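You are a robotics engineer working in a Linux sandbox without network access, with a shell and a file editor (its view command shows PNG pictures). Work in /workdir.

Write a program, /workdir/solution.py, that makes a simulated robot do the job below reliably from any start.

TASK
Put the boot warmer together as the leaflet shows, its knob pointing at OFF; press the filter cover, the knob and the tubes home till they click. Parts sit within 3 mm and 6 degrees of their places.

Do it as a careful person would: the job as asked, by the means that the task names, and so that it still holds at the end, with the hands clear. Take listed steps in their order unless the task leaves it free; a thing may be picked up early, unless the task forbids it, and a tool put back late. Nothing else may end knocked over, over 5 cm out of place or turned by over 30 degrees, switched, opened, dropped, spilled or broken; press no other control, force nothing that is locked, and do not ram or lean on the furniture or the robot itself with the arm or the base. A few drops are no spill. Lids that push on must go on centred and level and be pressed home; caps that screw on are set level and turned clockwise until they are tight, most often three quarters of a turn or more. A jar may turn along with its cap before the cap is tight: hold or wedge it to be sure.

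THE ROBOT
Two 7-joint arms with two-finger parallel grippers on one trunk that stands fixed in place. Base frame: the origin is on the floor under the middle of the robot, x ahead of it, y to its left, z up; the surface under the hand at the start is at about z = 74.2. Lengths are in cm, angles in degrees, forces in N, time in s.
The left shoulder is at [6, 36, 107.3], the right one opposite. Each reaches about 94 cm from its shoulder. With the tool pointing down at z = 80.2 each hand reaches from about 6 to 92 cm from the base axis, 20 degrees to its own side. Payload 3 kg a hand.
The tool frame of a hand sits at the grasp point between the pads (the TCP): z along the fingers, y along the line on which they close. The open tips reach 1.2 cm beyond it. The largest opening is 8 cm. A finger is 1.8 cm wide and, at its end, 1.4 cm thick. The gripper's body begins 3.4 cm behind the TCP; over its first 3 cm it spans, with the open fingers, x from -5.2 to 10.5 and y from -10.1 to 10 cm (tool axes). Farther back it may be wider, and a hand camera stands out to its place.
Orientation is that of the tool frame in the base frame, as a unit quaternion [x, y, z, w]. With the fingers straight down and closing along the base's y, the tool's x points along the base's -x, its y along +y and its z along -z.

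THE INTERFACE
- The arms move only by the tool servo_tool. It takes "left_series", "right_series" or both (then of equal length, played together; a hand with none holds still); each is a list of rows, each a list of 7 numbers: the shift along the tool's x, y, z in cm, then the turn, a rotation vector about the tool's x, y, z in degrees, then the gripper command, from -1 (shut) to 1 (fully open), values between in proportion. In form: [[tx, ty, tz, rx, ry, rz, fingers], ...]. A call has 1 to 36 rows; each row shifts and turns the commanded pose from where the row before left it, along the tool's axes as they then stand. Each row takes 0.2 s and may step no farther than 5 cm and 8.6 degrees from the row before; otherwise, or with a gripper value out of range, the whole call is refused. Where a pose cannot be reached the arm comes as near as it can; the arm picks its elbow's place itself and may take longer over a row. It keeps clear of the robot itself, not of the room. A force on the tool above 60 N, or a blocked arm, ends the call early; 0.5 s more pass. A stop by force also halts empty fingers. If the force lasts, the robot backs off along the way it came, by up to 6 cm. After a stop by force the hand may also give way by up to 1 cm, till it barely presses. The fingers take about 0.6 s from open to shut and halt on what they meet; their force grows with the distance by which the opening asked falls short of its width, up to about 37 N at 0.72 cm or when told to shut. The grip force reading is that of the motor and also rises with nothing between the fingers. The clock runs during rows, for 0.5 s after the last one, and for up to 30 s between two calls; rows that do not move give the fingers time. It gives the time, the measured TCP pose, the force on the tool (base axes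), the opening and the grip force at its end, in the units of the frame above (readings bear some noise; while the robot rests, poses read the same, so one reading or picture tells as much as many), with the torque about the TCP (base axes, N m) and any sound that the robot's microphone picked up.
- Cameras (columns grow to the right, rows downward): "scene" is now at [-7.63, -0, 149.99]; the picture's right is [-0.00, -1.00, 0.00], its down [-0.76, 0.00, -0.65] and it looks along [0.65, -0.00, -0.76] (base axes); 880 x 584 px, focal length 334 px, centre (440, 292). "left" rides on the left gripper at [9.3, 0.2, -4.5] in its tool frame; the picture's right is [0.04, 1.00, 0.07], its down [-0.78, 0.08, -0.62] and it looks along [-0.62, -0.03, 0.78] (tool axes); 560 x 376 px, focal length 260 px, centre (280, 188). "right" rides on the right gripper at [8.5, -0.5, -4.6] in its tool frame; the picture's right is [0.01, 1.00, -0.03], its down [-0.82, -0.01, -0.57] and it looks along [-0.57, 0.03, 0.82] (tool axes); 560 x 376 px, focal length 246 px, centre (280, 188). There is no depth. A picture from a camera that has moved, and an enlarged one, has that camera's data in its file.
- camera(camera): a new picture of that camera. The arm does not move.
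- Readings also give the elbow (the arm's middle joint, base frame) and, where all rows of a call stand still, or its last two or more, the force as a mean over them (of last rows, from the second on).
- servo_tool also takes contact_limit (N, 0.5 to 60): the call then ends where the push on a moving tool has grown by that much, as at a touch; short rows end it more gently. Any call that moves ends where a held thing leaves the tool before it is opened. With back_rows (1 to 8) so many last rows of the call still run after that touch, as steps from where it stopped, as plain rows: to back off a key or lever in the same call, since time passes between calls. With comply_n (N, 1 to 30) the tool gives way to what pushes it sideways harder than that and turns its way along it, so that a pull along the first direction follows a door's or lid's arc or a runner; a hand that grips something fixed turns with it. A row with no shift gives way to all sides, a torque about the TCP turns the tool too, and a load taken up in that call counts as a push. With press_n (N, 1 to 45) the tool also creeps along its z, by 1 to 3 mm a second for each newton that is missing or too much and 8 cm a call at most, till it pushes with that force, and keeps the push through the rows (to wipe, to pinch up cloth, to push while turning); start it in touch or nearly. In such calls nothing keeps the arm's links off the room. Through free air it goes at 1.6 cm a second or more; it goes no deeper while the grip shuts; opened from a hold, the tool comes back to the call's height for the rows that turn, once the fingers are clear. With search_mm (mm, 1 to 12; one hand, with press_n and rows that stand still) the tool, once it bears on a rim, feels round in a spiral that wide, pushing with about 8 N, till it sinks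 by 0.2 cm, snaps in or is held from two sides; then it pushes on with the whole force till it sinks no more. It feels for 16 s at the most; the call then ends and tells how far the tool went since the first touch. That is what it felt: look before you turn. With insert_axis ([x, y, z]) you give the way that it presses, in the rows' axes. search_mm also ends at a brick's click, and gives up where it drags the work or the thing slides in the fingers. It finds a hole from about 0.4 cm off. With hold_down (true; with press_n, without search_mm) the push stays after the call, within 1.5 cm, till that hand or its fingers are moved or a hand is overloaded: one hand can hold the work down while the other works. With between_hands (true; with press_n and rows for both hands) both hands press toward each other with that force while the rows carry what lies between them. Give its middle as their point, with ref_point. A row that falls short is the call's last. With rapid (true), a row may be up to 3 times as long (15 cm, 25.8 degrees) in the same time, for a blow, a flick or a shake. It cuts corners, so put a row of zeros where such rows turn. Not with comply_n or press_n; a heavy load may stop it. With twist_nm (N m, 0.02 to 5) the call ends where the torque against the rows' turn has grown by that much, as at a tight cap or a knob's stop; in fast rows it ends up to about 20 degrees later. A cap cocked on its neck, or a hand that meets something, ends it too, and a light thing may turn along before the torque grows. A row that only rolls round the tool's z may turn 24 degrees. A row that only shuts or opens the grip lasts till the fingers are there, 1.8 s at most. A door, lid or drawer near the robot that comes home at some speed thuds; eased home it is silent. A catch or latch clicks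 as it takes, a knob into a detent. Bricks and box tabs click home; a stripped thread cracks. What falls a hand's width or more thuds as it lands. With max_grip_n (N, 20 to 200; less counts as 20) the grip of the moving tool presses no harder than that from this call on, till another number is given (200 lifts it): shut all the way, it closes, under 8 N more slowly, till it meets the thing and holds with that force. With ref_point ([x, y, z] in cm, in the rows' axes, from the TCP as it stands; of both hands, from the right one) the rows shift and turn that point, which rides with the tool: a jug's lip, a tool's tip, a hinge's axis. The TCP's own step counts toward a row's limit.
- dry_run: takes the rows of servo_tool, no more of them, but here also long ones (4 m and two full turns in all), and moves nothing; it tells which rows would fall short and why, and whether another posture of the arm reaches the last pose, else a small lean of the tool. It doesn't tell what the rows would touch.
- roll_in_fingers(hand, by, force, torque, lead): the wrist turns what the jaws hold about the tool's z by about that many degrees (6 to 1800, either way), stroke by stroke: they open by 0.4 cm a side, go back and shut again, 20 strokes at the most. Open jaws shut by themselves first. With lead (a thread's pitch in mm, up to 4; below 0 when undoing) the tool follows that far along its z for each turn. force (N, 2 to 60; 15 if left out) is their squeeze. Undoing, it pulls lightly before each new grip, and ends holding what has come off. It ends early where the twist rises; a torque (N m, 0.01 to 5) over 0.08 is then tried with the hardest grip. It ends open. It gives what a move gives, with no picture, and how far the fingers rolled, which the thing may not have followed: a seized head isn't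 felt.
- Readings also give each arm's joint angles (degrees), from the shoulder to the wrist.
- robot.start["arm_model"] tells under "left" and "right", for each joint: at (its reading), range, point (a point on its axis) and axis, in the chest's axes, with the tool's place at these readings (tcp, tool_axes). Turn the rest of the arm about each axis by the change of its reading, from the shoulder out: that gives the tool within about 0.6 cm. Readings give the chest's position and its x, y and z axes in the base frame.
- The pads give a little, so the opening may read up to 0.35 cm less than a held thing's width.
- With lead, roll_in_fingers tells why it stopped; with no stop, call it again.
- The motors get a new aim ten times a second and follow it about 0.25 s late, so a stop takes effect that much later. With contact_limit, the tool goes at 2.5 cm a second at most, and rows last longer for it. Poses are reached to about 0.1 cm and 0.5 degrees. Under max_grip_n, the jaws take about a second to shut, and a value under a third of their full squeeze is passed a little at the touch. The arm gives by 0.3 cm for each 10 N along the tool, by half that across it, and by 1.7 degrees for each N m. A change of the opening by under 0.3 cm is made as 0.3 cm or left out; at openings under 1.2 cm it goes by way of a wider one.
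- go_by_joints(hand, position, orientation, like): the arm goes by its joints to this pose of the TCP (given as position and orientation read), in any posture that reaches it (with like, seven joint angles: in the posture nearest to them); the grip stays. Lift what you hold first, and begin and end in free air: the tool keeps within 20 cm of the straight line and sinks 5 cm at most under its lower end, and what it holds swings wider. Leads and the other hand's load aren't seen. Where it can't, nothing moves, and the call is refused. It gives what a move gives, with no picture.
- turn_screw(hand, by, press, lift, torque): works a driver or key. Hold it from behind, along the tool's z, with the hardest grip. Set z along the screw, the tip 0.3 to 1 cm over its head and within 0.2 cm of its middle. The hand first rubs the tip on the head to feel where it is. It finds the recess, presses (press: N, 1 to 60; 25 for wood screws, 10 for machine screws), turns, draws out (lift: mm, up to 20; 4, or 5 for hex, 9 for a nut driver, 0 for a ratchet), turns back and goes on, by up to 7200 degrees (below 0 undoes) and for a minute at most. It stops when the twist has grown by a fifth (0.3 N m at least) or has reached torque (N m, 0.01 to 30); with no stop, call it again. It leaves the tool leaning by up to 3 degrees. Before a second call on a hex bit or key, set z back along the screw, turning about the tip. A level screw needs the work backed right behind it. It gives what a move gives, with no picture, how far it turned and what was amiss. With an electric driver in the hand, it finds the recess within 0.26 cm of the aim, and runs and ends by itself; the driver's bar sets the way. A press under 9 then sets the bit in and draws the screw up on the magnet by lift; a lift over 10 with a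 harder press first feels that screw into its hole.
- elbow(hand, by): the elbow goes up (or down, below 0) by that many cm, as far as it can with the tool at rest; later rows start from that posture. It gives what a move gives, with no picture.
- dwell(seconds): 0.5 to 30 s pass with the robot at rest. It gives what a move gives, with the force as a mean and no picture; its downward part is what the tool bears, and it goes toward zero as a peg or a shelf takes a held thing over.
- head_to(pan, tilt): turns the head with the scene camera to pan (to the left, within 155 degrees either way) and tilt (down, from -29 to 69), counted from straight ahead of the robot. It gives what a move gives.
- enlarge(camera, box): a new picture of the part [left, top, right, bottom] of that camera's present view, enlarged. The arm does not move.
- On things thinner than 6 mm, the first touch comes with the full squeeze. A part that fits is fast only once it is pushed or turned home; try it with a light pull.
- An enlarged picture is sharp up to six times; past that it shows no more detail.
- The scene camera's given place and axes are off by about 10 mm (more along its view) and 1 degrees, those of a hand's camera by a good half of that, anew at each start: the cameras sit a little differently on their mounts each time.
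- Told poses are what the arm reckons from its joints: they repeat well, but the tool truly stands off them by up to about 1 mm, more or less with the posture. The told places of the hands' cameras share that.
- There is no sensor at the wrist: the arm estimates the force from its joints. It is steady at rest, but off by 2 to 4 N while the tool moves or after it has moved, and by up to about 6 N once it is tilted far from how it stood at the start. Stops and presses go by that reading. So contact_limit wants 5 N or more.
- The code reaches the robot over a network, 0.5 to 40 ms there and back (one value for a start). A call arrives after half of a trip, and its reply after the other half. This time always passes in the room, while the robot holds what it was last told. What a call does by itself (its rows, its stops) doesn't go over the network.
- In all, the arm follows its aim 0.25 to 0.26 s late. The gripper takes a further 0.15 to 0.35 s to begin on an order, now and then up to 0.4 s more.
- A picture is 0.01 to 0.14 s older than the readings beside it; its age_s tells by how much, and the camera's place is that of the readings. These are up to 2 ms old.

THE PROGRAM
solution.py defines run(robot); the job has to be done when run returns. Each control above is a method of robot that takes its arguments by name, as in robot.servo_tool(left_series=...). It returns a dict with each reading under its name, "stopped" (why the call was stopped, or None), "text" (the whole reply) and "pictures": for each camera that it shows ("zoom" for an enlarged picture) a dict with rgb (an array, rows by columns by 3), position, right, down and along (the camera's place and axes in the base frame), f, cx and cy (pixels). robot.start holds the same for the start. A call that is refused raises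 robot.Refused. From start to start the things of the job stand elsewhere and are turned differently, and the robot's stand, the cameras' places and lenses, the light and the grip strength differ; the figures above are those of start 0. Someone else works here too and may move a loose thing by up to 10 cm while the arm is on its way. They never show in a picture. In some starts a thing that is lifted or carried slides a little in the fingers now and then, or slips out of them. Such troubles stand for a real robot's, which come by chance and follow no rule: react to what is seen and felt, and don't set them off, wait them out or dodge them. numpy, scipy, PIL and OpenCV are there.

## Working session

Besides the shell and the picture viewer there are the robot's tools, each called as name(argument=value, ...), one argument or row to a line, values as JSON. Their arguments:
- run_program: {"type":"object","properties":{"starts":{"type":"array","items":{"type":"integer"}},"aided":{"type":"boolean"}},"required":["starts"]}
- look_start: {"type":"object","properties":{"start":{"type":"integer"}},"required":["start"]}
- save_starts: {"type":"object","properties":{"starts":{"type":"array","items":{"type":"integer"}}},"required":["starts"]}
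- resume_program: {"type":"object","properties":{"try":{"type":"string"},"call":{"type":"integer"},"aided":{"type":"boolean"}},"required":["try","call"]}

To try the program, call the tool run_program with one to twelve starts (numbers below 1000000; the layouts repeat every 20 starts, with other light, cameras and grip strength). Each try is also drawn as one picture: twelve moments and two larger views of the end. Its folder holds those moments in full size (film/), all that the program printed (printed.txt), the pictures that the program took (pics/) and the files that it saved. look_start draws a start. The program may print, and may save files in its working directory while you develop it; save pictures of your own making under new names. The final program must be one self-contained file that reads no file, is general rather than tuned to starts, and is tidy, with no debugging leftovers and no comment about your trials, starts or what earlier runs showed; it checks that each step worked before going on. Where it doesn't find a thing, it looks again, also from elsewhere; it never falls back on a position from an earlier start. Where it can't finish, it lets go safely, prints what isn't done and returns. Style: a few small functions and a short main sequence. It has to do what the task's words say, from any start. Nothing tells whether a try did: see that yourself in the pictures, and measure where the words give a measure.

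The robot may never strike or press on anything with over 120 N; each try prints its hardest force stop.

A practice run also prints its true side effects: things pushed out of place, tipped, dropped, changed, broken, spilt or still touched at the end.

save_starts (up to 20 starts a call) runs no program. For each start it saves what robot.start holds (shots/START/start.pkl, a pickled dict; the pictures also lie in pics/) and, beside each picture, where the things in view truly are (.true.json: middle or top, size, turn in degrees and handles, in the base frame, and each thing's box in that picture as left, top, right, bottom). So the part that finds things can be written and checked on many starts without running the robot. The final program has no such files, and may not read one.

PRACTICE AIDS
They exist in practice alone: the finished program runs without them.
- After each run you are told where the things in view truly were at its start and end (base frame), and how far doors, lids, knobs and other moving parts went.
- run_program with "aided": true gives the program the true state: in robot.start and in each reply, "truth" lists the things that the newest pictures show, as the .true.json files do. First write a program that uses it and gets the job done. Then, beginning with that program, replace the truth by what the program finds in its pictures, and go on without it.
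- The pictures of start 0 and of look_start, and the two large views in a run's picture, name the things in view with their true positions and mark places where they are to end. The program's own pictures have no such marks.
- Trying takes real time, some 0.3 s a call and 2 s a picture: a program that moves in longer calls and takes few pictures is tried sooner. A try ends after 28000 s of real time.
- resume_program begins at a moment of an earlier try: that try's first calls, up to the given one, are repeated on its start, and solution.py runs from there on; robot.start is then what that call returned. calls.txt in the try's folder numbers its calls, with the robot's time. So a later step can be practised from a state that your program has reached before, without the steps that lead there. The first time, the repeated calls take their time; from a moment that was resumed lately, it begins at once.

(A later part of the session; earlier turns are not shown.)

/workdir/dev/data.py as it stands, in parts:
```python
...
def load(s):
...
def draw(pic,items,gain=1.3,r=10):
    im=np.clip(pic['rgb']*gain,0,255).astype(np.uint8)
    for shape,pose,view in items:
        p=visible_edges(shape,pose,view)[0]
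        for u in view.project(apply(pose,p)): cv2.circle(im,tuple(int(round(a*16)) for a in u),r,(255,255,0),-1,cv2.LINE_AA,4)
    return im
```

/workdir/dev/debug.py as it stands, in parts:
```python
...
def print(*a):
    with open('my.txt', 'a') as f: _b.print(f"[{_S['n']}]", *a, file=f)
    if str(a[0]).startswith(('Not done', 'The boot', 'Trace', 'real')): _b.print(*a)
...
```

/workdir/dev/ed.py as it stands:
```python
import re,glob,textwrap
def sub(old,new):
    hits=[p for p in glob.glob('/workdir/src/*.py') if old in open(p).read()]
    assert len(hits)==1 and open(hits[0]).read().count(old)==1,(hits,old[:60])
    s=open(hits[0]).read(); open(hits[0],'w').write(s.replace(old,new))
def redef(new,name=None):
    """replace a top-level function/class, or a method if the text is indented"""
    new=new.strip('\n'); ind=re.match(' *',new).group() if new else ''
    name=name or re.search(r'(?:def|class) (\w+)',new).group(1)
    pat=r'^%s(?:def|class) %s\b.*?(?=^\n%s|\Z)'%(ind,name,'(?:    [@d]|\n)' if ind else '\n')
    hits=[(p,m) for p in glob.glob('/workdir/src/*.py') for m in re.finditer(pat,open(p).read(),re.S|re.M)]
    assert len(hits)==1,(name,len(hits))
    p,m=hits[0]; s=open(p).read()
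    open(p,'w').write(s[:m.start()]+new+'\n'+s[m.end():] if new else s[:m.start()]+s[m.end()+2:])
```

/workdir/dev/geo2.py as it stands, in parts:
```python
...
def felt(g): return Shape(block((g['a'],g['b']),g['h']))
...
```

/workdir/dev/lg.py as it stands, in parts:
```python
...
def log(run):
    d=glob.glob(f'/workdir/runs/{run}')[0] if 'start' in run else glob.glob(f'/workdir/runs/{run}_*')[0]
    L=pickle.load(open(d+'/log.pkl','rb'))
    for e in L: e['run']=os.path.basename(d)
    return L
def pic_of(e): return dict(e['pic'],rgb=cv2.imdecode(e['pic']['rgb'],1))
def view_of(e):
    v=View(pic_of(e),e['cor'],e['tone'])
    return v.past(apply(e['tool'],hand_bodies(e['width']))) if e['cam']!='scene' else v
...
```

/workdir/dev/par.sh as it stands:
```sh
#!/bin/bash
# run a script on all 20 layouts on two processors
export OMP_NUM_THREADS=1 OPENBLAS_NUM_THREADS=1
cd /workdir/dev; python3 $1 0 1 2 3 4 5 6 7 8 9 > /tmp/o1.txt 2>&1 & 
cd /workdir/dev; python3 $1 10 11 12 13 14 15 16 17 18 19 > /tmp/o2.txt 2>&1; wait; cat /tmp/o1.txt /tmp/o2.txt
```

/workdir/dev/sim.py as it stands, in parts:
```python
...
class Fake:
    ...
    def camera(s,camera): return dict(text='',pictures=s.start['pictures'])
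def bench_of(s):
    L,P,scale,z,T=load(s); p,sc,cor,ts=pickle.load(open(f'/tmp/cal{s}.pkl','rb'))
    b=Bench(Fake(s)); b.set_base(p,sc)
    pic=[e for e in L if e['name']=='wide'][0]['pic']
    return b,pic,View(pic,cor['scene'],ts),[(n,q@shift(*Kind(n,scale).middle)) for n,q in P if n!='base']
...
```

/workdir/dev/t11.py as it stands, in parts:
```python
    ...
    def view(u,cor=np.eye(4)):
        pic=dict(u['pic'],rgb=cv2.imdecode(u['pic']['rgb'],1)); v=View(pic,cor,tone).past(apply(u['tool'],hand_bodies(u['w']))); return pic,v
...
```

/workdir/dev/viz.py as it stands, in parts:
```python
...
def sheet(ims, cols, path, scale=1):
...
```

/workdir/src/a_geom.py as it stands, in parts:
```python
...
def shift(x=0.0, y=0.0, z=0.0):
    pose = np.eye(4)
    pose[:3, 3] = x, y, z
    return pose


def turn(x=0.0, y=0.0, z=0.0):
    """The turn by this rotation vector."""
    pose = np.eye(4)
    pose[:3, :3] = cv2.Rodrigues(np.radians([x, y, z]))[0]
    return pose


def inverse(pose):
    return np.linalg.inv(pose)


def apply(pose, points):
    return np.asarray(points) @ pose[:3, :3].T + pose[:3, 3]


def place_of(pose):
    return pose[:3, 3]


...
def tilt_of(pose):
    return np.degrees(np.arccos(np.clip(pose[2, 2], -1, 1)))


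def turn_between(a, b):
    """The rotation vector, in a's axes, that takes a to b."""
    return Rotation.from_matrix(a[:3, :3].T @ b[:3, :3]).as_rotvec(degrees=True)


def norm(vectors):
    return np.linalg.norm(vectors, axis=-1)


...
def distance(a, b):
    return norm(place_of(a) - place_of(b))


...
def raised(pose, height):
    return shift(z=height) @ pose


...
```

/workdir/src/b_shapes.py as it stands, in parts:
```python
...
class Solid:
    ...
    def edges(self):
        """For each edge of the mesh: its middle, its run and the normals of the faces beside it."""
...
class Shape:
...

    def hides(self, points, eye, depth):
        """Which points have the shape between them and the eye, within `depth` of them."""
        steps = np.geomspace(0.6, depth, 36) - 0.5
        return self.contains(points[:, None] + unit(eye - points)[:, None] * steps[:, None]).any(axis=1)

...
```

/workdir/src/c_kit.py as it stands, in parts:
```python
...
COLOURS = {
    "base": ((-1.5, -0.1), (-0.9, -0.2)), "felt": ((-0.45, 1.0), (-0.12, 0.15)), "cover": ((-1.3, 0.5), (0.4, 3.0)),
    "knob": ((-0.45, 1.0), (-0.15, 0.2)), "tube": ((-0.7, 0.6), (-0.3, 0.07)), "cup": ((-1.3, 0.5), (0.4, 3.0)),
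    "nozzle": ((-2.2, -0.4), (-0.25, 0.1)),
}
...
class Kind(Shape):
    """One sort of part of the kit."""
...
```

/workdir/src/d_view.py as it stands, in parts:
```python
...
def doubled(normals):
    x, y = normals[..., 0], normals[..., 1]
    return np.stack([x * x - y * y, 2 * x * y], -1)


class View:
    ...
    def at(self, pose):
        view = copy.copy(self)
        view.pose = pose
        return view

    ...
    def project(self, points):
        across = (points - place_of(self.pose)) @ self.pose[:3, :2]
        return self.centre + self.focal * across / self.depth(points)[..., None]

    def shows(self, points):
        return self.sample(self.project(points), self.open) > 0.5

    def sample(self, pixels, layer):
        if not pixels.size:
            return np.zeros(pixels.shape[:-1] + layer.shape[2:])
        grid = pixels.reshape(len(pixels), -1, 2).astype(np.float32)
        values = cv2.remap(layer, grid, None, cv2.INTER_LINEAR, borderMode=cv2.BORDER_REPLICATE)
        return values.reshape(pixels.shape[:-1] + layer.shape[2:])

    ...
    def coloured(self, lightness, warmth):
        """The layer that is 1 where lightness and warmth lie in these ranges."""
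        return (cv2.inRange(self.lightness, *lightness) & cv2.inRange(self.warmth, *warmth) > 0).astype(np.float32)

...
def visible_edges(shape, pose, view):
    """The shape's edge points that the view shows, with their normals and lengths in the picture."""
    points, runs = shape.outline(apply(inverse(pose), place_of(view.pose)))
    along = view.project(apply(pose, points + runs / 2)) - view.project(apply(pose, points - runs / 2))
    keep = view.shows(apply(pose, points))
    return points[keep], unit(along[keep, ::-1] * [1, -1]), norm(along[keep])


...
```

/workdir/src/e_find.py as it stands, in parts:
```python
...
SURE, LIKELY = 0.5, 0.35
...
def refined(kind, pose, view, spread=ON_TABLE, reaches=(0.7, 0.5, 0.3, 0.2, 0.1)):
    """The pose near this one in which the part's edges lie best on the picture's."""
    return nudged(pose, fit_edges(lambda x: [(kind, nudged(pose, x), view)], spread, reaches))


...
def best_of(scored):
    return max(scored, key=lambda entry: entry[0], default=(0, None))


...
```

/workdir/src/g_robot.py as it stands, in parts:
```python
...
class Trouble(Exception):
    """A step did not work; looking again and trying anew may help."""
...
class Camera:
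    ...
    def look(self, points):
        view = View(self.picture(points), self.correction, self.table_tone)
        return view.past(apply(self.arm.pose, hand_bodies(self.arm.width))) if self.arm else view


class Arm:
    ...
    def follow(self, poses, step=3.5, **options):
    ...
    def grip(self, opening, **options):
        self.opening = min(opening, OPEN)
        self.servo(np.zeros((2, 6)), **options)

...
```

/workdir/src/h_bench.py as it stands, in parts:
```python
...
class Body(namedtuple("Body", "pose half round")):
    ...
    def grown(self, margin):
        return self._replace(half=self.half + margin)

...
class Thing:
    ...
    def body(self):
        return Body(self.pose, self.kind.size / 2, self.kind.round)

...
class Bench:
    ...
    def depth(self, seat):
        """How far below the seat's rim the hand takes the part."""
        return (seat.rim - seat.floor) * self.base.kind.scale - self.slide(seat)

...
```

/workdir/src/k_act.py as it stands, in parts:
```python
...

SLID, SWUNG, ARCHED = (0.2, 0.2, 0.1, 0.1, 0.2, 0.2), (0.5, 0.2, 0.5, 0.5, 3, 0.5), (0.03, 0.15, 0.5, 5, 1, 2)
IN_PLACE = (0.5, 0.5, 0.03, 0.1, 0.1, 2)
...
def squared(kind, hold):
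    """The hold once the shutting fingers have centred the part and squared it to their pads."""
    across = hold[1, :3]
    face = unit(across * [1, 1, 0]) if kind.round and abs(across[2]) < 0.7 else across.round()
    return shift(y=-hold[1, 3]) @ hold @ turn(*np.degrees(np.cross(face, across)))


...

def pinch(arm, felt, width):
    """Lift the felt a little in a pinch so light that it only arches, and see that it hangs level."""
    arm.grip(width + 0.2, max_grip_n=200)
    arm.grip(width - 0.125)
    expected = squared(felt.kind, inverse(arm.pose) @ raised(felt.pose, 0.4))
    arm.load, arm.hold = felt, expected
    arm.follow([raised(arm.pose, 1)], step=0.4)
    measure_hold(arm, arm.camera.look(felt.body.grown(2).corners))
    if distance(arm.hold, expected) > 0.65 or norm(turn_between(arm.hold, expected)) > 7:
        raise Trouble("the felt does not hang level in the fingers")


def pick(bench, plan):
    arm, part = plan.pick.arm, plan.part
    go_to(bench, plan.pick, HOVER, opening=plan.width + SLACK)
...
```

View /tmp/v.png

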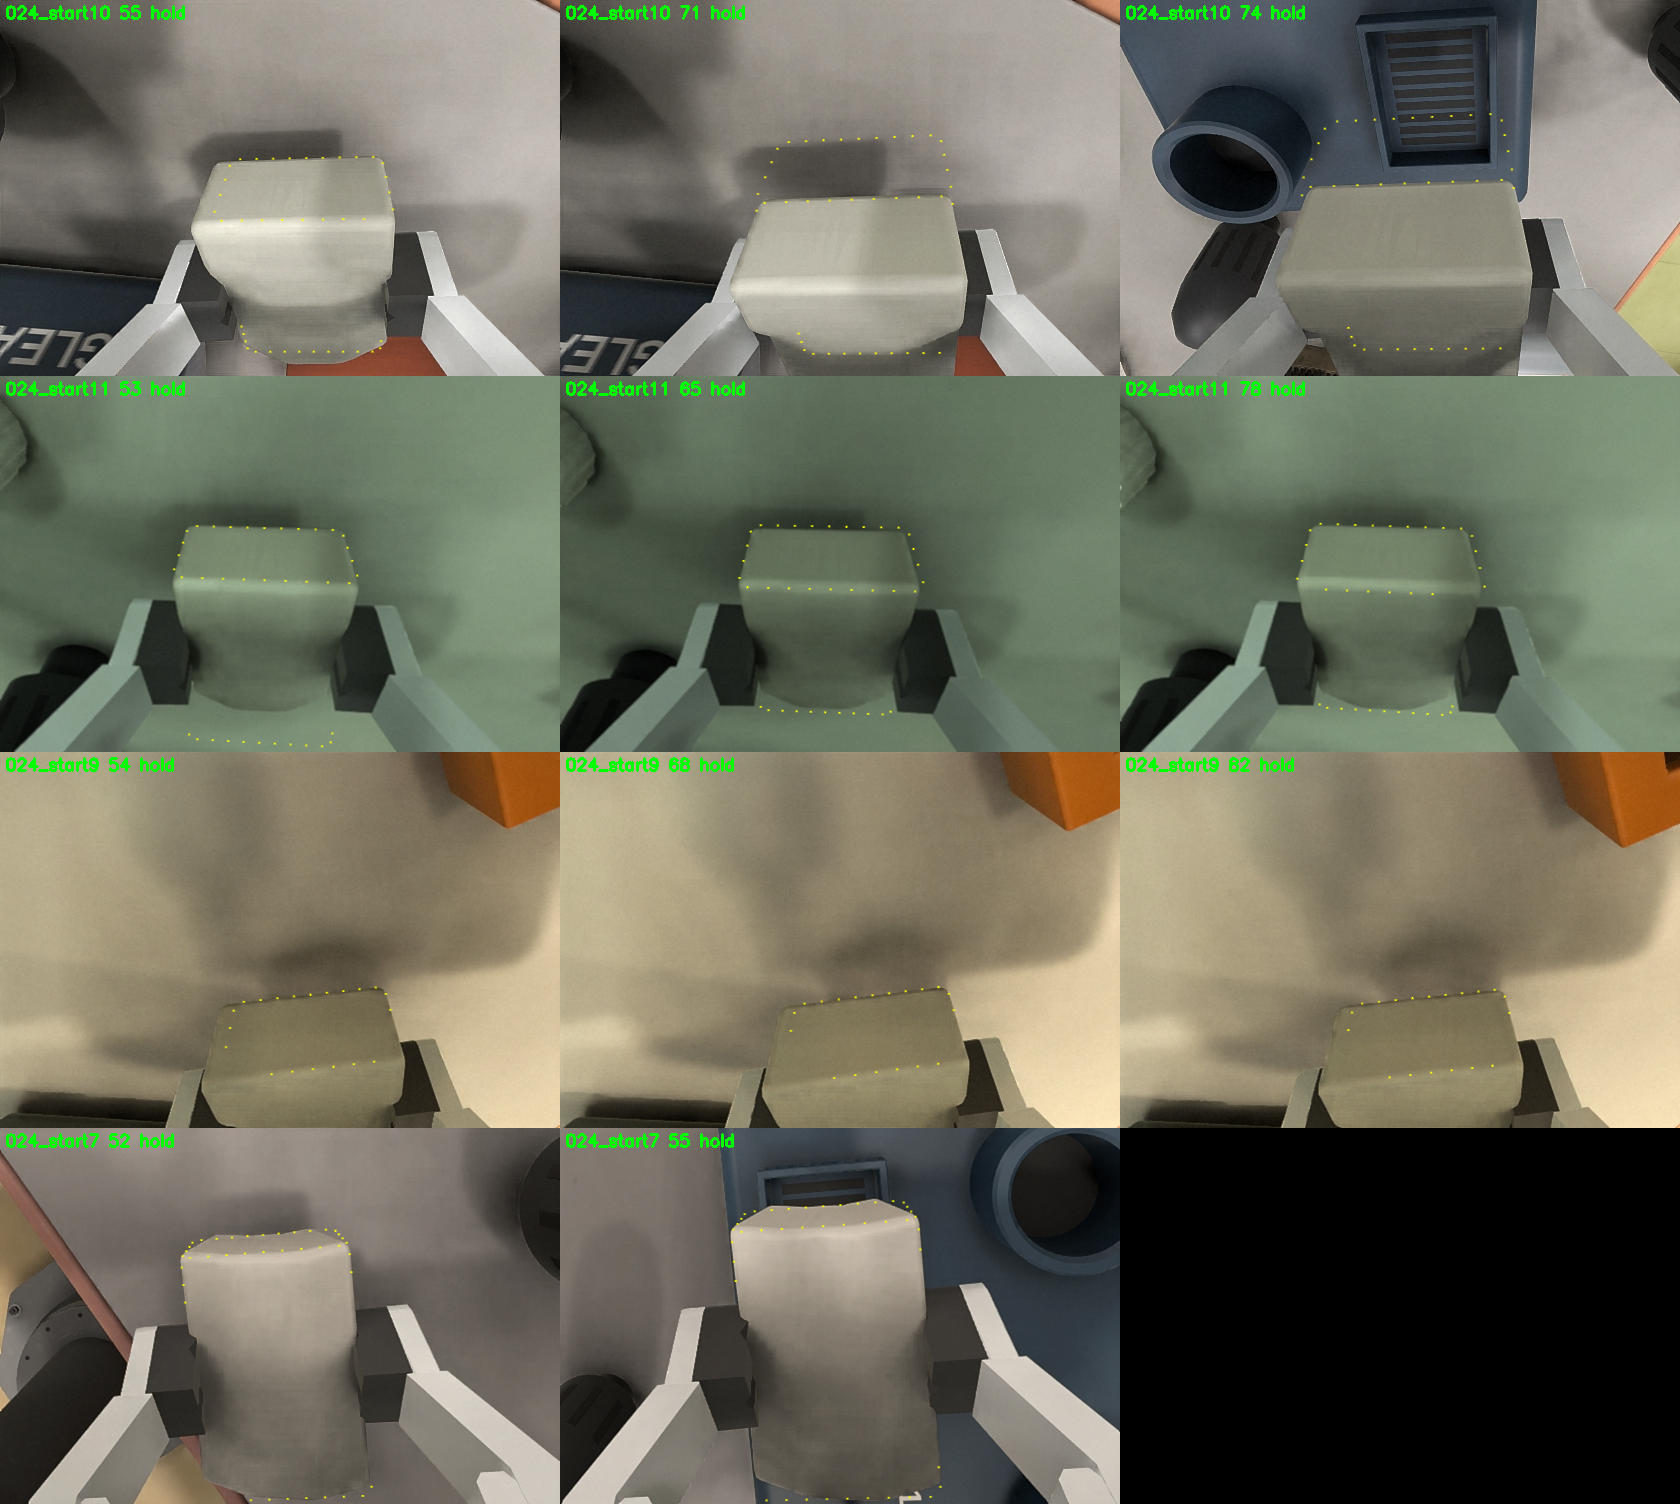

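```bash
cd /workdir/dev && python3 - <<'EOF'
from ed import *
sub('''    def hides(self, points, eye, depth):''','''    def end(self, side):
        """The shape with only the edges of its last quarter along x, on this side."""
        end, keep = copy.copy(self), self.edges[:, 0, 0] * np.sign(side) > self.size[0] / 4
        end.edges, end.sharp = self.edges[keep], self.sharp[keep]
        return end

    def hides(self, points, eye, depth):''')
redef('''
def edge_support(shape, pose, view):
    """From 0 to 1: how much of the shape's visible edges the picture bears out."""
    points, normals, lengths = visible_edges(shape, pose, view)
    if len(points) < 8:
        return 0.0
    pixels = view.project(apply(pose, points))
    slack = max(0.7, 0.05 * view.focal / view.depth(place_of(pose)))
    met = view.sample(pixels[:, None] + np.linspace(-slack, slack, 5)[:, None] * normals[:, None], view.crisp)
    return np.average(np.einsum("nkd,nd->nk", met, doubled(normals)).max(axis=1).clip(0), weights=lengths)


def support(kind, pose, view):
    """From 0 to 1: how well edges and colours bear out that the part is there, as far as the view shows it."""
    inner = apply(pose, kind.inner_points)
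    inner = inner[view.shows(inner)]
    if len(inner) < 5:
        return 0.0
    colour = view.sample(view.project(inner), view.coloured(*COLOURS[kind.name])).mean()
    return edge_support(kind, pose, view) * np.interp(colour, (0.6, 0.95) if kind.name == "felt" else (0, 0.7), (0, 1))
''','support')
EOF
cat > t12.py <<'EOF'
from lg import *
ARCHED=(0.03,0.15,0.5,5,0.5,2)
def mh(kind,hold,view):
    end=kind.end(hold[0,0])
    up=hold[:3,2]*-np.sign(hold[2,2])
    out=[]
    for rise in np.arange(-1.6,1.7,0.4):
        h=refined(end,shift(*rise*up)@hold,view,ARCHED,(0.4,0.3,0.2,0.1))
        out.append((edge_support(end,h,view),h))
    return end,out,up
ims=[]
for r in ('024_start10','024_start11','024_start9','024_start7'):
    L=[e for e in log(r) if e['tag'] in('hold','close') and e['things'][0][0] in ('felt',)]
    for p,e in zip(L,L[1:]):
        if e['tag']!='hold': continue
        if p['tag']=='close': h0=e['before']
        kind=Kind('felt',e['scale']); v=view_of(e); v=v.at(inverse(e['tool'])@v.pose)
        end,out,up=mh(kind,h0,v)
        s,h=best_of(out)
        t=[t for t in e['truth'] if 'felt' in t['name']][0]
        print(r,e['n'],' '.join(f"{a:.2f}@{(place_of(b)-place_of(h0))@up:.1f}" for a,b in out),'|',place_of(h)-place_of(h0),h0[:3,:3]@turn_between(h0,h),place_of(e['tool']@h)-t['centre'],t['tilt'])
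        im=cv2.resize(draw(pic_of(e),[(end,h,v)],r=14),(400,268)); cv2.putText(im,f"{r} {e['n']} {s:.2f}",(5,18),0,.55,(0,255,0),2); ims.append(im)
sheet(ims,5,'/tmp/v.png')
EOF
python3 t12.py
```

```text
024_start10 55 0.41@-1.3 0.41@-1.3 0.41@-1.3 0.30@-0.4 0.38@0.3 0.58@0.6 0.59@0.6 0.16@1.2 0.23@1.8 | [-0.01  0.   -0.61] [-0.9  -0.08  0.22] [-0.09 -0.1   0.43] 1
024_start10 71 0.20@-1.9 0.05@-1.0 0.17@-0.4 0.43@-0.2 0.43@-0.2 0.44@-0.2 0.11@0.8 0.21@1.4 0.71@1.7 | [-0.   -0.02 -1.66] [-0.31 -0.15  0.12] [-0.11 -0.09  0.55] 2
024_start10 74 0.50@-1.8 0.41@-1.3 0.42@-0.9 0.42@-0.3 0.59@-0.1 0.37@0.4 0.31@1.0 0.39@1.3 0.60@1.7 | [ 0.    0.   -1.72] [ 1.38 -0.11  0.4 ] [ 0.01 -0.1   0.54] 4
024_start10 91 0.16@-1.2 0.15@-1.1 0.11@-0.9 0.15@-0.3 0.13@-0.3 0.04@0.5 0.09@0.9 0.10@1.2 0.21@1.8 | [ 0.01  0.01 -1.78] [ 5.6   0.01 -0.71] [-0.2   0.27  2.25] 72
024_start10 119 0.35@-1.1 0.34@-1.1 0.35@-1.1 0.17@-0.3 0.36@0.4 0.39@0.6 0.49@0.7 0.47@0.8 0.16@1.6 | [-0.    0.1  -0.74] [-0.5  -0.02  0.45] [ 0.02 -0.02  0.51] 1
024_start10 135 0.10@-1.7 0.39@-1.2 0.39@-1.2 0.12@-0.5 0.36@0.4 0.41@0.6 0.56@0.7 0.55@0.7 0.21@1.4 | [-0.    0.06 -0.72] [ 0.85 -0.08  0.35] [0.04 0.   0.38] 1
024_start10 149 0.36@-1.2 0.36@-1.2 0.36@-1.2 0.09@-0.3 0.34@0.4 0.27@0.5 0.55@0.7 0.54@0.7 0.12@1.7 | [-0.    0.05 -0.72] [ 1.61 -0.01  0.19] [0.03 0.03 0.41] 2
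024_start10 165 0.32@-1.2 0.33@-1.2 0.33@-1.2 0.11@-0.3 0.14@-0.1 0.44@0.6 0.51@0.7 0.49@0.7 0.13@1.7 | [-0.    0.06 -0.72] [-0.44 -0.02  0.17] [-0.09  0.06  0.39] 1
024_start11 53 0.37@-1.5 0.37@-1.5 0.17@-0.5 0.38@-0.1 0.66@0.2 0.63@0.2 0.17@0.8 0.36@1.6 0.35@1.6 | [-0.01  0.02 -0.17] [-0.66 -0.13  0.3 ] [-0.14 -0.1   0.4 ] 0
024_start11 65 0.38@-1.6 0.38@-1.6 0.22@-0.6 0.41@-0.2 0.66@0.1 0.66@0.1 0.17@0.8 0.36@1.5 0.36@1.5 | [-0.01 -0.   -0.1 ] [-0.39 -0.13  0.13] [-0.08 -0.04  0.38] 0
024_start11 78 0.38@-1.5 0.38@-1.5 0.17@-0.5 0.47@-0.2 0.69@0.1 0.69@0.1 0.15@0.8 0.35@1.5 0.34@1.5 | [-0.01 -0.01 -0.11] [-0.62 -0.11  0.06] [-0.09 -0.08  0.31] 0
024_start11 81 0.57@-1.6 0.57@-1.6 0.32@-0.8 0.43@-0.2 0.74@0.0 0.73@0.0 0.22@0.9 0.21@1.4 0.21@1.4 | [-0.01 -0.04 -0.03] [-0.66 -0.06 -0.09] [-0.08 -0.09  0.22] 1
024_start11 96 0.38@-1.3 0.38@-1.3 0.38@-1.3 0.15@-0.5 0.69@0.3 0.69@0.3 0.69@0.3 0.15@1.6 0.33@1.7 | [-0.    0.01 -0.33] [-2.72 -0.12  0.41] [-0.07 -0.03  0.36] 3
024_start11 99 0.49@-1.4 0.55@-1.3 0.25@-1.0 0.31@-0.5 0.52@0.3 0.63@0.4 0.63@0.4 0.07@1.3 0.18@1.8 | [-0.01  0.01 -0.37] [-2.26 -0.1   0.39] [-0.14 -0.04  0.37] 2
024_start9 54 0.08@-1.6 0.36@-1.0 0.37@-1.0 0.12@-0.6 0.14@-0.1 0.46@0.7 0.48@0.8 0.48@0.8 0.07@1.6 | [ 0.   -0.11 -0.8 ] [-0.34 -0.02 -0.58] [ 0.19 -0.07  0.51] 1
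024_start9 68 0.08@-1.8 0.37@-0.9 0.37@-0.9 0.14@-0.3 0.16@-0.1 0.56@0.7 0.58@0.8 0.58@0.8 0.05@1.5 | [-0.   -0.09 -0.81] [ 0.24 -0.01 -0.56] [ 0.13 -0.08  0.48] 2
024_start9 82 0.07@-1.4 0.35@-1.0 0.35@-0.9 0.13@-0.6 0.14@-0.1 0.52@0.7 0.51@0.8 0.51@0.8 0.07@1.5 | [-0.   -0.09 -0.74] [-1.35 -0.   -0.35] [ 0.13 -0.08  0.39] 2
024_start9 97 0.08@-1.7 0.35@-1.1 0.35@-1.1 0.15@-0.4 0.17@-0.1 0.53@0.6 0.55@0.7 0.16@1.1 0.00@1.7 | [-0.   -0.11 -0.68] [-1.57 -0.02 -0.37] [ 0.18 -0.07  0.44] 1
024_start9 112 0.06@-1.8 0.38@-0.9 0.38@-0.9 0.12@-0.4 0.19@-0.1 0.56@0.8 0.56@0.8 0.54@0.9 0.10@1.6 | [ 0.   -0.09 -0.82] [-1.38 -0.01 -0.46] [ 0.19 -0.07  0.43] 2
024_start9 127 0.32@-1.2 0.39@-1.1 0.40@-1.1 0.15@-0.2 0.17@-0.2 0.55@0.6 0.55@0.7 0.14@1.3 0.00@1.6 | [-0.   -0.08 -0.61] [ 0.66  0.02 -0.56] [ 0.14 -0.06  0.43] 1
024_start9 130 0.34@-1.5 0.53@-1.1 0.53@-1.1 0.23@-0.4 0.35@0.3 0.40@0.3 0.65@0.6 0.14@1.2 0.00@1.6 | [-0.01 -0.08 -0.62] [ 0.67 -0.14 -0.34] [-0.04 -0.16  0.35] 1
024_start9 132 0.23@-1.6 0.52@-1.2 0.52@-1.1 0.30@-0.3 0.24@0.3 0.23@0.3 0.52@0.6 0.11@1.0 0.00@1.6 | [ 0.   -0.03  1.14] [-0.85  0.   -0.01] [ 0.2  -0.05 -1.53] 9
024_start9 134 0.40@-1.6 0.51@-1.1 0.52@-1.1 0.24@-0.3 0.28@0.1 0.57@0.6 0.57@0.6 0.11@1.1 0.00@1.6 | [-0.01  0.01 -0.61] [-0.05 -0.06 -0.  ] [ 0.   -0.09  0.41] 11
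024_start7 52 0.30@-1.5 0.30@-1.2 0.67@-0.4 0.72@-0.1 0.77@0.2 0.67@0.4 0.61@0.7 0.59@1.0 0.55@1.3 | [ 0.   -0.03 -0.18] [-0.99  0.1  -0.03] [-0.02 -0.07  0.05] 8
024_start7 55 0.47@-1.5 0.45@-1.2 0.45@-0.9 0.27@-0.4 0.67@0.2 0.70@0.4 0.58@0.7 0.58@1.0 0.57@1.3 | [ 0.19  0.01 -0.39] [-0.34  0.08 -0.13] [ 0.03 -0.02  0.28] 6
```

View /tmp/v.png

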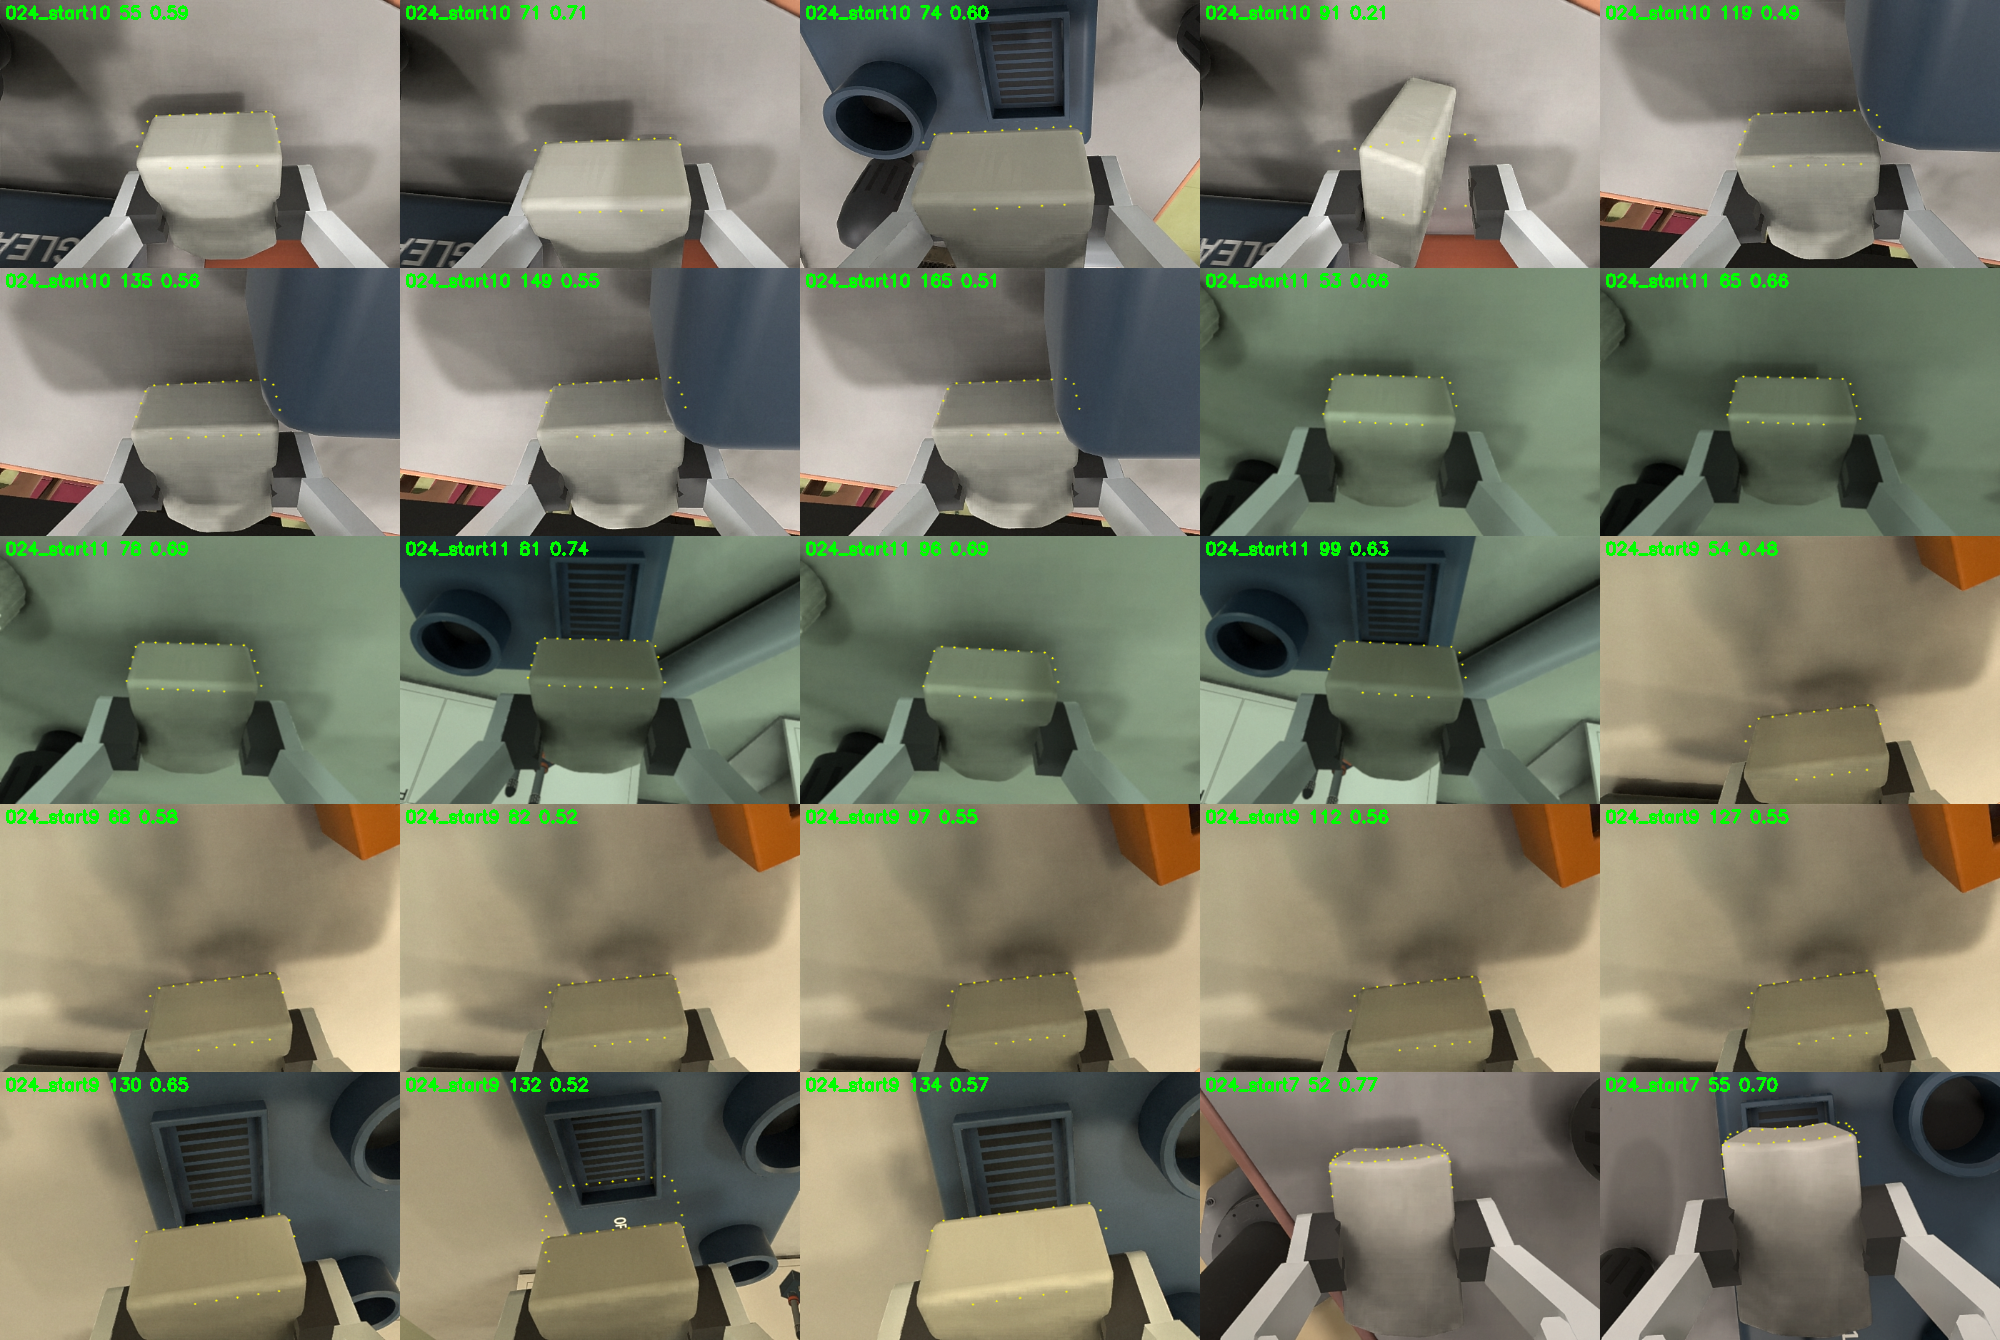

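```bash
cd /workdir/dev && python3 - <<'EOF'
from ed import *
sub("(0.03, 0.15, 0.5, 5, 1, 2)","(0.03, 0.15, 0.5, 5, 0.5, 2)")
redef('''
def pinch(arm, felt, width):
    """Lift the felt a little in a pinch so light that it only arches, and see that it hangs level."""
    start = arm.pose
    arm.grip(width + 0.2, max_grip_n=200)
    arm.grip(width - 0.125)
    arm.load, arm.hold = felt, squared(felt.kind, inverse(start) @ raised(felt.pose, 0.4))
    arm.follow([raised(start, 1)], step=0.4)
    try:
        measure_hold(arm, arm.camera.look(felt.body.grown(2).corners))
    except Trouble:
        arm.follow([start], step=0.4)
        raise
''')
redef('''
def firm_hold(kind, hold, view):
    """How a part sits in the shut fingers, in which it may have slid or swung: the support and the hold."""
    slips = [shift(x, 0, z) for x in (-0.8, 0, 0.8) for z in (-0.6, 0, 0.8)]
    slips += [turn(y=angle) for angle in (-20, -10, 10, 20)]
    kept = refined(kind, hold, view, SLID)
    others = [refined(kind, slip @ hold, view, SWUNG) for slip in slips]
    return best_of([(edge_support(kind, kept, view), kept)]
                   + [(edge_support(kind, other, view) - 0.04 - 0.02 * distance(other, hold), other) for other in others])


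def light_hold(felt, hold, view):
    """The same for the pinched felt, by its flat end. How far it has ridden up is left out, unless that is too far."""
    end, up = felt.end(hold[0, 0]), hold[:3, 2] * -np.sign(hold[2, 2])
    others = [refined(end, shift(*rise * up) @ hold, view, ARCHED, (0.4, 0.3, 0.2, 0.1))
              for rise in np.arange(-1.6, 1.7, 0.4)]
    score, seen = best_of((edge_support(end, other, view) - 0.05 * distance(other, shift(*up / 2) @ hold), other)
                          for other in others)
    rise = (place_of(seen) - place_of(hold)) @ up
    level = -0.6 < rise < 1.2 and norm(turn_between(hold, seen)) < 8
    return score * level, shift(*-rise * up) @ seen


def measure_hold(arm, view):
    measure = light_hold if arm.load.buckles else firm_hold
    score, hold = measure(arm.load.kind, arm.hold, view.at(inverse(arm.pose) @ view.pose))
    if score < LIKELY:
        raise Trouble(f"the {arm.load.kind.name} does not sit well in the fingers")
    arm.hold = hold
''','measure_hold')
EOF
cat > t12.py <<'EOF'
from lg import *
for d in sorted(glob.glob('/workdir/runs/*'))[-int(sys.argv[1]):]:
    try: L=log(os.path.basename(d))
    except Exception: continue
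    for e in L:
        if e.get('tag')!='hold' or 'before' not in e: continue
        n=e['things'][0][0]
        if n=='felt': continue
        kind=Kind(n,e['scale']); v=view_of(e); v=v.at(inverse(e['tool'])@v.pose); h0=e['before']
        s,h=firm_hold(kind,h0,v)
        ts=[t for t in e['truth'] if NAMES.get(t['name'])==n]
        t=min(ts,key=lambda t:norm(place_of(e['tool']@h)-t['centre'])) if ts else None
        print(e['run'],e['n'],n,f"{s:.2f}",place_of(h)-place_of(h0),h0[:3,:3]@turn_between(h0,h),t and (place_of(e['tool']@h)-t['centre'],round(tilt_of(e['tool']@h)),t['tilt']),'vs old',round(distance(e['tool']@h,e['things'][0][1]),2))
EOF
python3 t12.py 30
```

```text
015_start16 122 cover 0.88 [0.03 0.02 0.03] [-0.   -0.01  0.  ] (array([-0.06, -0.  ,  0.03]), 0, 0) vs old 0.0
015_start16 147 knob 0.77 [ 0.01 -0.04 -0.05] [ 0.   -0.02 -0.01] (array([-0.01, -0.05,  0.04]), 0, 0) vs old 0.02
015_start16 174 tube 0.88 [-0.05 -0.03  0.01] [-0.01 -0.01  0.02] (array([-0.02, -0.05, -0.01]), 179, 1) vs old 0.0
015_start16 193 tube 0.86 [ 0.02 -0.02  0.01] [-0.01  0.04  0.04] (array([-0.07, -0.07, -0.03]), 180, 0) vs old 0.0
015_start16 207 tube 0.89 [-0.02  0.04  0.02] [-0.01  0.03  0.04] (array([-0.04, -0.02, -0.06]), 180, 0) vs old 0.0
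015_start16 221 tube 0.86 [-0.14 -0.05  0.06] [ 0.05 -0.01 -0.22] (array([ 0.04, -0.06,  0.04]), 180, 1) vs old 0.0
015_start16 235 tube 0.88 [-0.03  0.07  0.04] [-0.02  0.03  0.08] (array([ 0.03, -0.07,  0.01]), 180, 0) vs old 0.0
015_start16 255 cup 0.83 [-0.08  0.01 -0.08] [ 0.   -0.07 -0.  ] (array([0.18, 0.07, 0.15]), 0, 0) vs old 0.0
015_start16 273 cup 0.72 [-0.08 -0.01  0.03] [-0.   -0.08  0.  ] (array([-0.06,  0.01, -0.03]), 0, 0) vs old 0.0
015_start16 290 nozzle 0.89 [ 0.14  0.03 -0.1 ] [0.   0.03 0.  ] (array([0.09, 0.12, 0.09]), 0, 0) vs old 0.0
015_start16 308 nozzle 0.74 [ 0.02  0.01 -0.05] [0.   0.02 0.  ] (array([-0.06, -0.1 ,  0.04]), 0, 1) vs old 0.0
024_start7 83 cover 0.90 [-0.04 -0.01  0.03] [-0.01  0.13  0.03] (array([ 0.03, -0.07,  0.  ]), 0, 0) vs old 0.0
024_start9 150 cover 0.95 [-0.05 -0.08  0.08] [ 0.01 -0.1  -0.03] (array([-0.15, -0.19,  0.01]), 0, 0) vs old 0.0
024_start9 169 knob 0.79 [-0.03 -0.06 -0.01] [-0.    0.01 -0.  ] (array([-0.01,  0.12,  0.03]), 0, 0) vs old 0.0
024_start9 171 knob 0.84 [ 0.    0.04 -0.  ] [-0.    0.01 -0.  ] (array([-0.05,  0.05,  0.09]), 0, 0) vs old 0.0
024_start9 173 knob 0.91 [ 0.01 -0.03  0.  ] [-0. -0. -0.] (array([-0.03,  0.02,  0.11]), 0, 0) vs old 0.0
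024_start9 200 knob 0.88 [ 0.01 -0.05  0.01] [ 0. -0. -0.] (array([ 0.06, -0.04,  0.14]), 0, 1) vs old 0.17
024_start9 202 knob 0.85 [-0.04 -0.02  0.01] [ 0. -0.  0.] (array([ 0.1 , -0.03,  0.19]), 0, 3) vs old 0.55
024_start9 204 knob 0.79 [ 0.05 -0.01  0.  ] [-0. -0. -0.] (array([ 0.22,  0.1 , -0.15]), 0, 4) vs old 0.04
024_start9 234 knob 0.92 [ 0.05 -0.06  0.  ] [0. 0. 0.] (array([-0.05, -0.01,  0.12]), 0, 1) vs old 0.02
024_start9 255 tube 0.90 [-0.09 -0.04  0.01] [-0.04 -0.02  0.14] (array([0.02, 0.08, 0.03]), 180, 180) vs old 0.0
024_start9 281 tube 0.88 [-0.1  -0.03  0.04] [-0.03  0.05  0.12] (array([0.04, 0.04, 0.04]), 0, 180) vs old 0.0
024_start9 305 cup 0.80 [-0.09 -0.05  0.03] [-0.   -0.18  0.  ] (array([-0.13, -0.15,  0.07]), 0, 0) vs old 0.0
024_start9 333 cup 0.76 [-0.1  -0.06  0.03] [ 0.02 -0.05  0.  ] (array([ 0.  , -0.22,  0.04]), 0, 0) vs old 0.0
024_start9 349 nozzle 0.80 [-0.   -0.05 -0.05] [-0.    0.03  0.  ] (array([-0.08, -0.09,  0.1 ]), 0, 1) vs old 0.0
024_start9 368 nozzle 0.85 [ 0.06 -0.05 -0.05] [-0.    0.03  0.  ] (array([-0.13, -0.08,  0.09]), 0, 1) vs old 0.0
```

```bash
cd /workdir/dev && cat t5.py; python3 - <<'EOF'
from sim import *
L,P,scale,z,T=load(7)
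print([(e['name'],round(e['pic']['f'])) for e in L])
EOF
./par.sh t5.py
```

```text
from sim import *
for s in map(int,sys.argv[1:]):
    b,pic,v,tr=bench_of(s); t0=time.time()
    see_leaflets(b,v); t1=time.time(); add_parts(b,v,b.centre,WORK_RADIUS); t2=time.time(); see_leaflets(b,v); see_clutter(b,v)
    ok=lambda p,n,t: n==p.kind.name and distance(p.pose,t)<1.2 and abs(p.pose[2,2]-t[2,2])<.1
    print(s,'miss',[n for n,t in tr if not any(ok(p,n,t) for p in b.parts)],'false',[p.kind.name for p in b.parts if not any(ok(p,n,t) for n,t in tr)],' '.join(f"{p.kind.name[:2]}{support(p.kind,p.pose,b.unhidden(v,p.pose,p))*100:.0f}" for p in b.parts),len(b.clutter),round(t1-t0),round(t2-t1),flush=True)
    cv2.imwrite(f'/tmp/s{s}.png',show(b,pic,v)); pickle.dump(([(p.kind.name,p.pose) for p in b.parts],[tuple(x) for x in b.leaflets],[tuple(x) for x in b.clutter]),open(f'/tmp/w{s}.pkl','wb'))
[('full', 332), ('wide', 723), ('sbase', 2177), ('leaf', 1513), ('cal_left', 752), ('cal_left', 470), ('cal_left', 376), ('cal_left', 470), ('cal_left', 656), ('over_left', 227), ('cal_right', 470), ('cal_right', 377), ('cal_right', 468), ('cal_right', 660), ('over_right', 212)]
0 miss [] false [] co92 cu91 cu91 no92 no90 kn68 tu78 tu71 fe60 6 1 4
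1 miss [] false [] co89 cu94 cu93 no98 no93 kn81 tu84 tu84 fe77 8 1 5
2 miss ['cup'] false ['cup'] co74 cu0 no98 no92 kn73 tu76 tu62 fe68 cu79 7 1 5
3 miss [] false [] co93 cu95 cu90 no98 no93 kn80 tu74 tu72 fe73 12 1 4
4 miss ['felt'] false [] co94 cu95 cu93 no98 no89 kn80 tu81 tu68 4 1 5
5 miss [] false [] co92 cu93 cu91 no99 no91 kn82 tu77 tu54 fe80 16 1 4
6 miss ['tube'] false [] co89 cu93 cu92 no98 no93 kn77 tu66 fe76 13 1 4
7 miss ['knob'] false ['knob'] co75 cu93 cu94 no96 no90 tu77 tu71 fe72 kn78 6 1 5
8 miss ['tube'] false [] co95 cu94 cu92 no92 no91 kn75 tu78 fe74 11 1 4
9 miss [] false [] co93 cu93 cu93 no99 no88 kn71 tu72 tu55 fe83 10 1 4
10 miss [] false [] co94 cu94 cu93 no97 no89 kn84 tu80 tu69 fe87 6 1 5
11 miss [] false [] co92 cu94 cu93 no97 no91 kn80 tu79 tu77 fe68 17 1 5
12 miss ['tube'] false ['tube'] co65 cu93 cu95 no93 no93 kn71 tu72 tu49 fe72 15 1 4
13 miss [] false [] co94 cu93 cu91 no89 no83 kn78 tu78 tu66 fe82 14 1 4
14 miss ['knob'] false ['knob'] co92 cu92 cu92 no97 no92 tu68 tu69 fe71 kn77 6 1 5
15 miss ['knob'] false [] co96 cu95 cu93 no97 no97 tu76 tu70 fe74 9 1 6
16 miss [] false [] co73 cu95 cu95 no98 no89 kn79 tu81 tu66 fe82 7 1 4
17 miss [] false [] co77 cu94 cu94 no98 no97 kn80 tu70 tu70 fe79 10 1 4
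18 miss [] false [] co92 cu94 cu90 no94 no91 kn81 tu75 tu73 fe81 6 1 4
19 miss ['cup'] false ['cup'] co82 cu0 no97 no90 kn79 tu73 tu70 fe84 cu89 15 1 4
```

```bash
cd /workdir/dev && python3 - <<'EOF'
from sim import *
sheet([cv2.imread(f'/tmp/s{s}.png')[60:480] for s in (2,19,6,8,12,15)],2,'/tmp/v.png')
for s in (2,19):
    b,pic,v,tr=bench_of(s)
    print([(n,np.round(place_of(p),1),round(tilt_of(p))) for n,p in pickle.load(open(f'/tmp/w{s}.pkl','rb'))[0] if n=='cup'],[np.round(place_of(p),1) for n,p in tr if n=='cup'])
EOF
```

```text
[('cup', array([ 56.2, -41.6,  75.3]), 0), ('cup', array([ 54.6, -40.5,  77.3]), 90)] [array([ 56.2, -41.7,  75.3]), array([ 74.6, -24. ,  75.3])]
[('cup', array([ 59. , -30.1,  75.4]), 0), ('cup', array([ 57.4, -29.3,  77.3]), 90)] [array([ 74.3, -16.8,  75.5]), array([ 59.2, -30.3,  75.5])]
```

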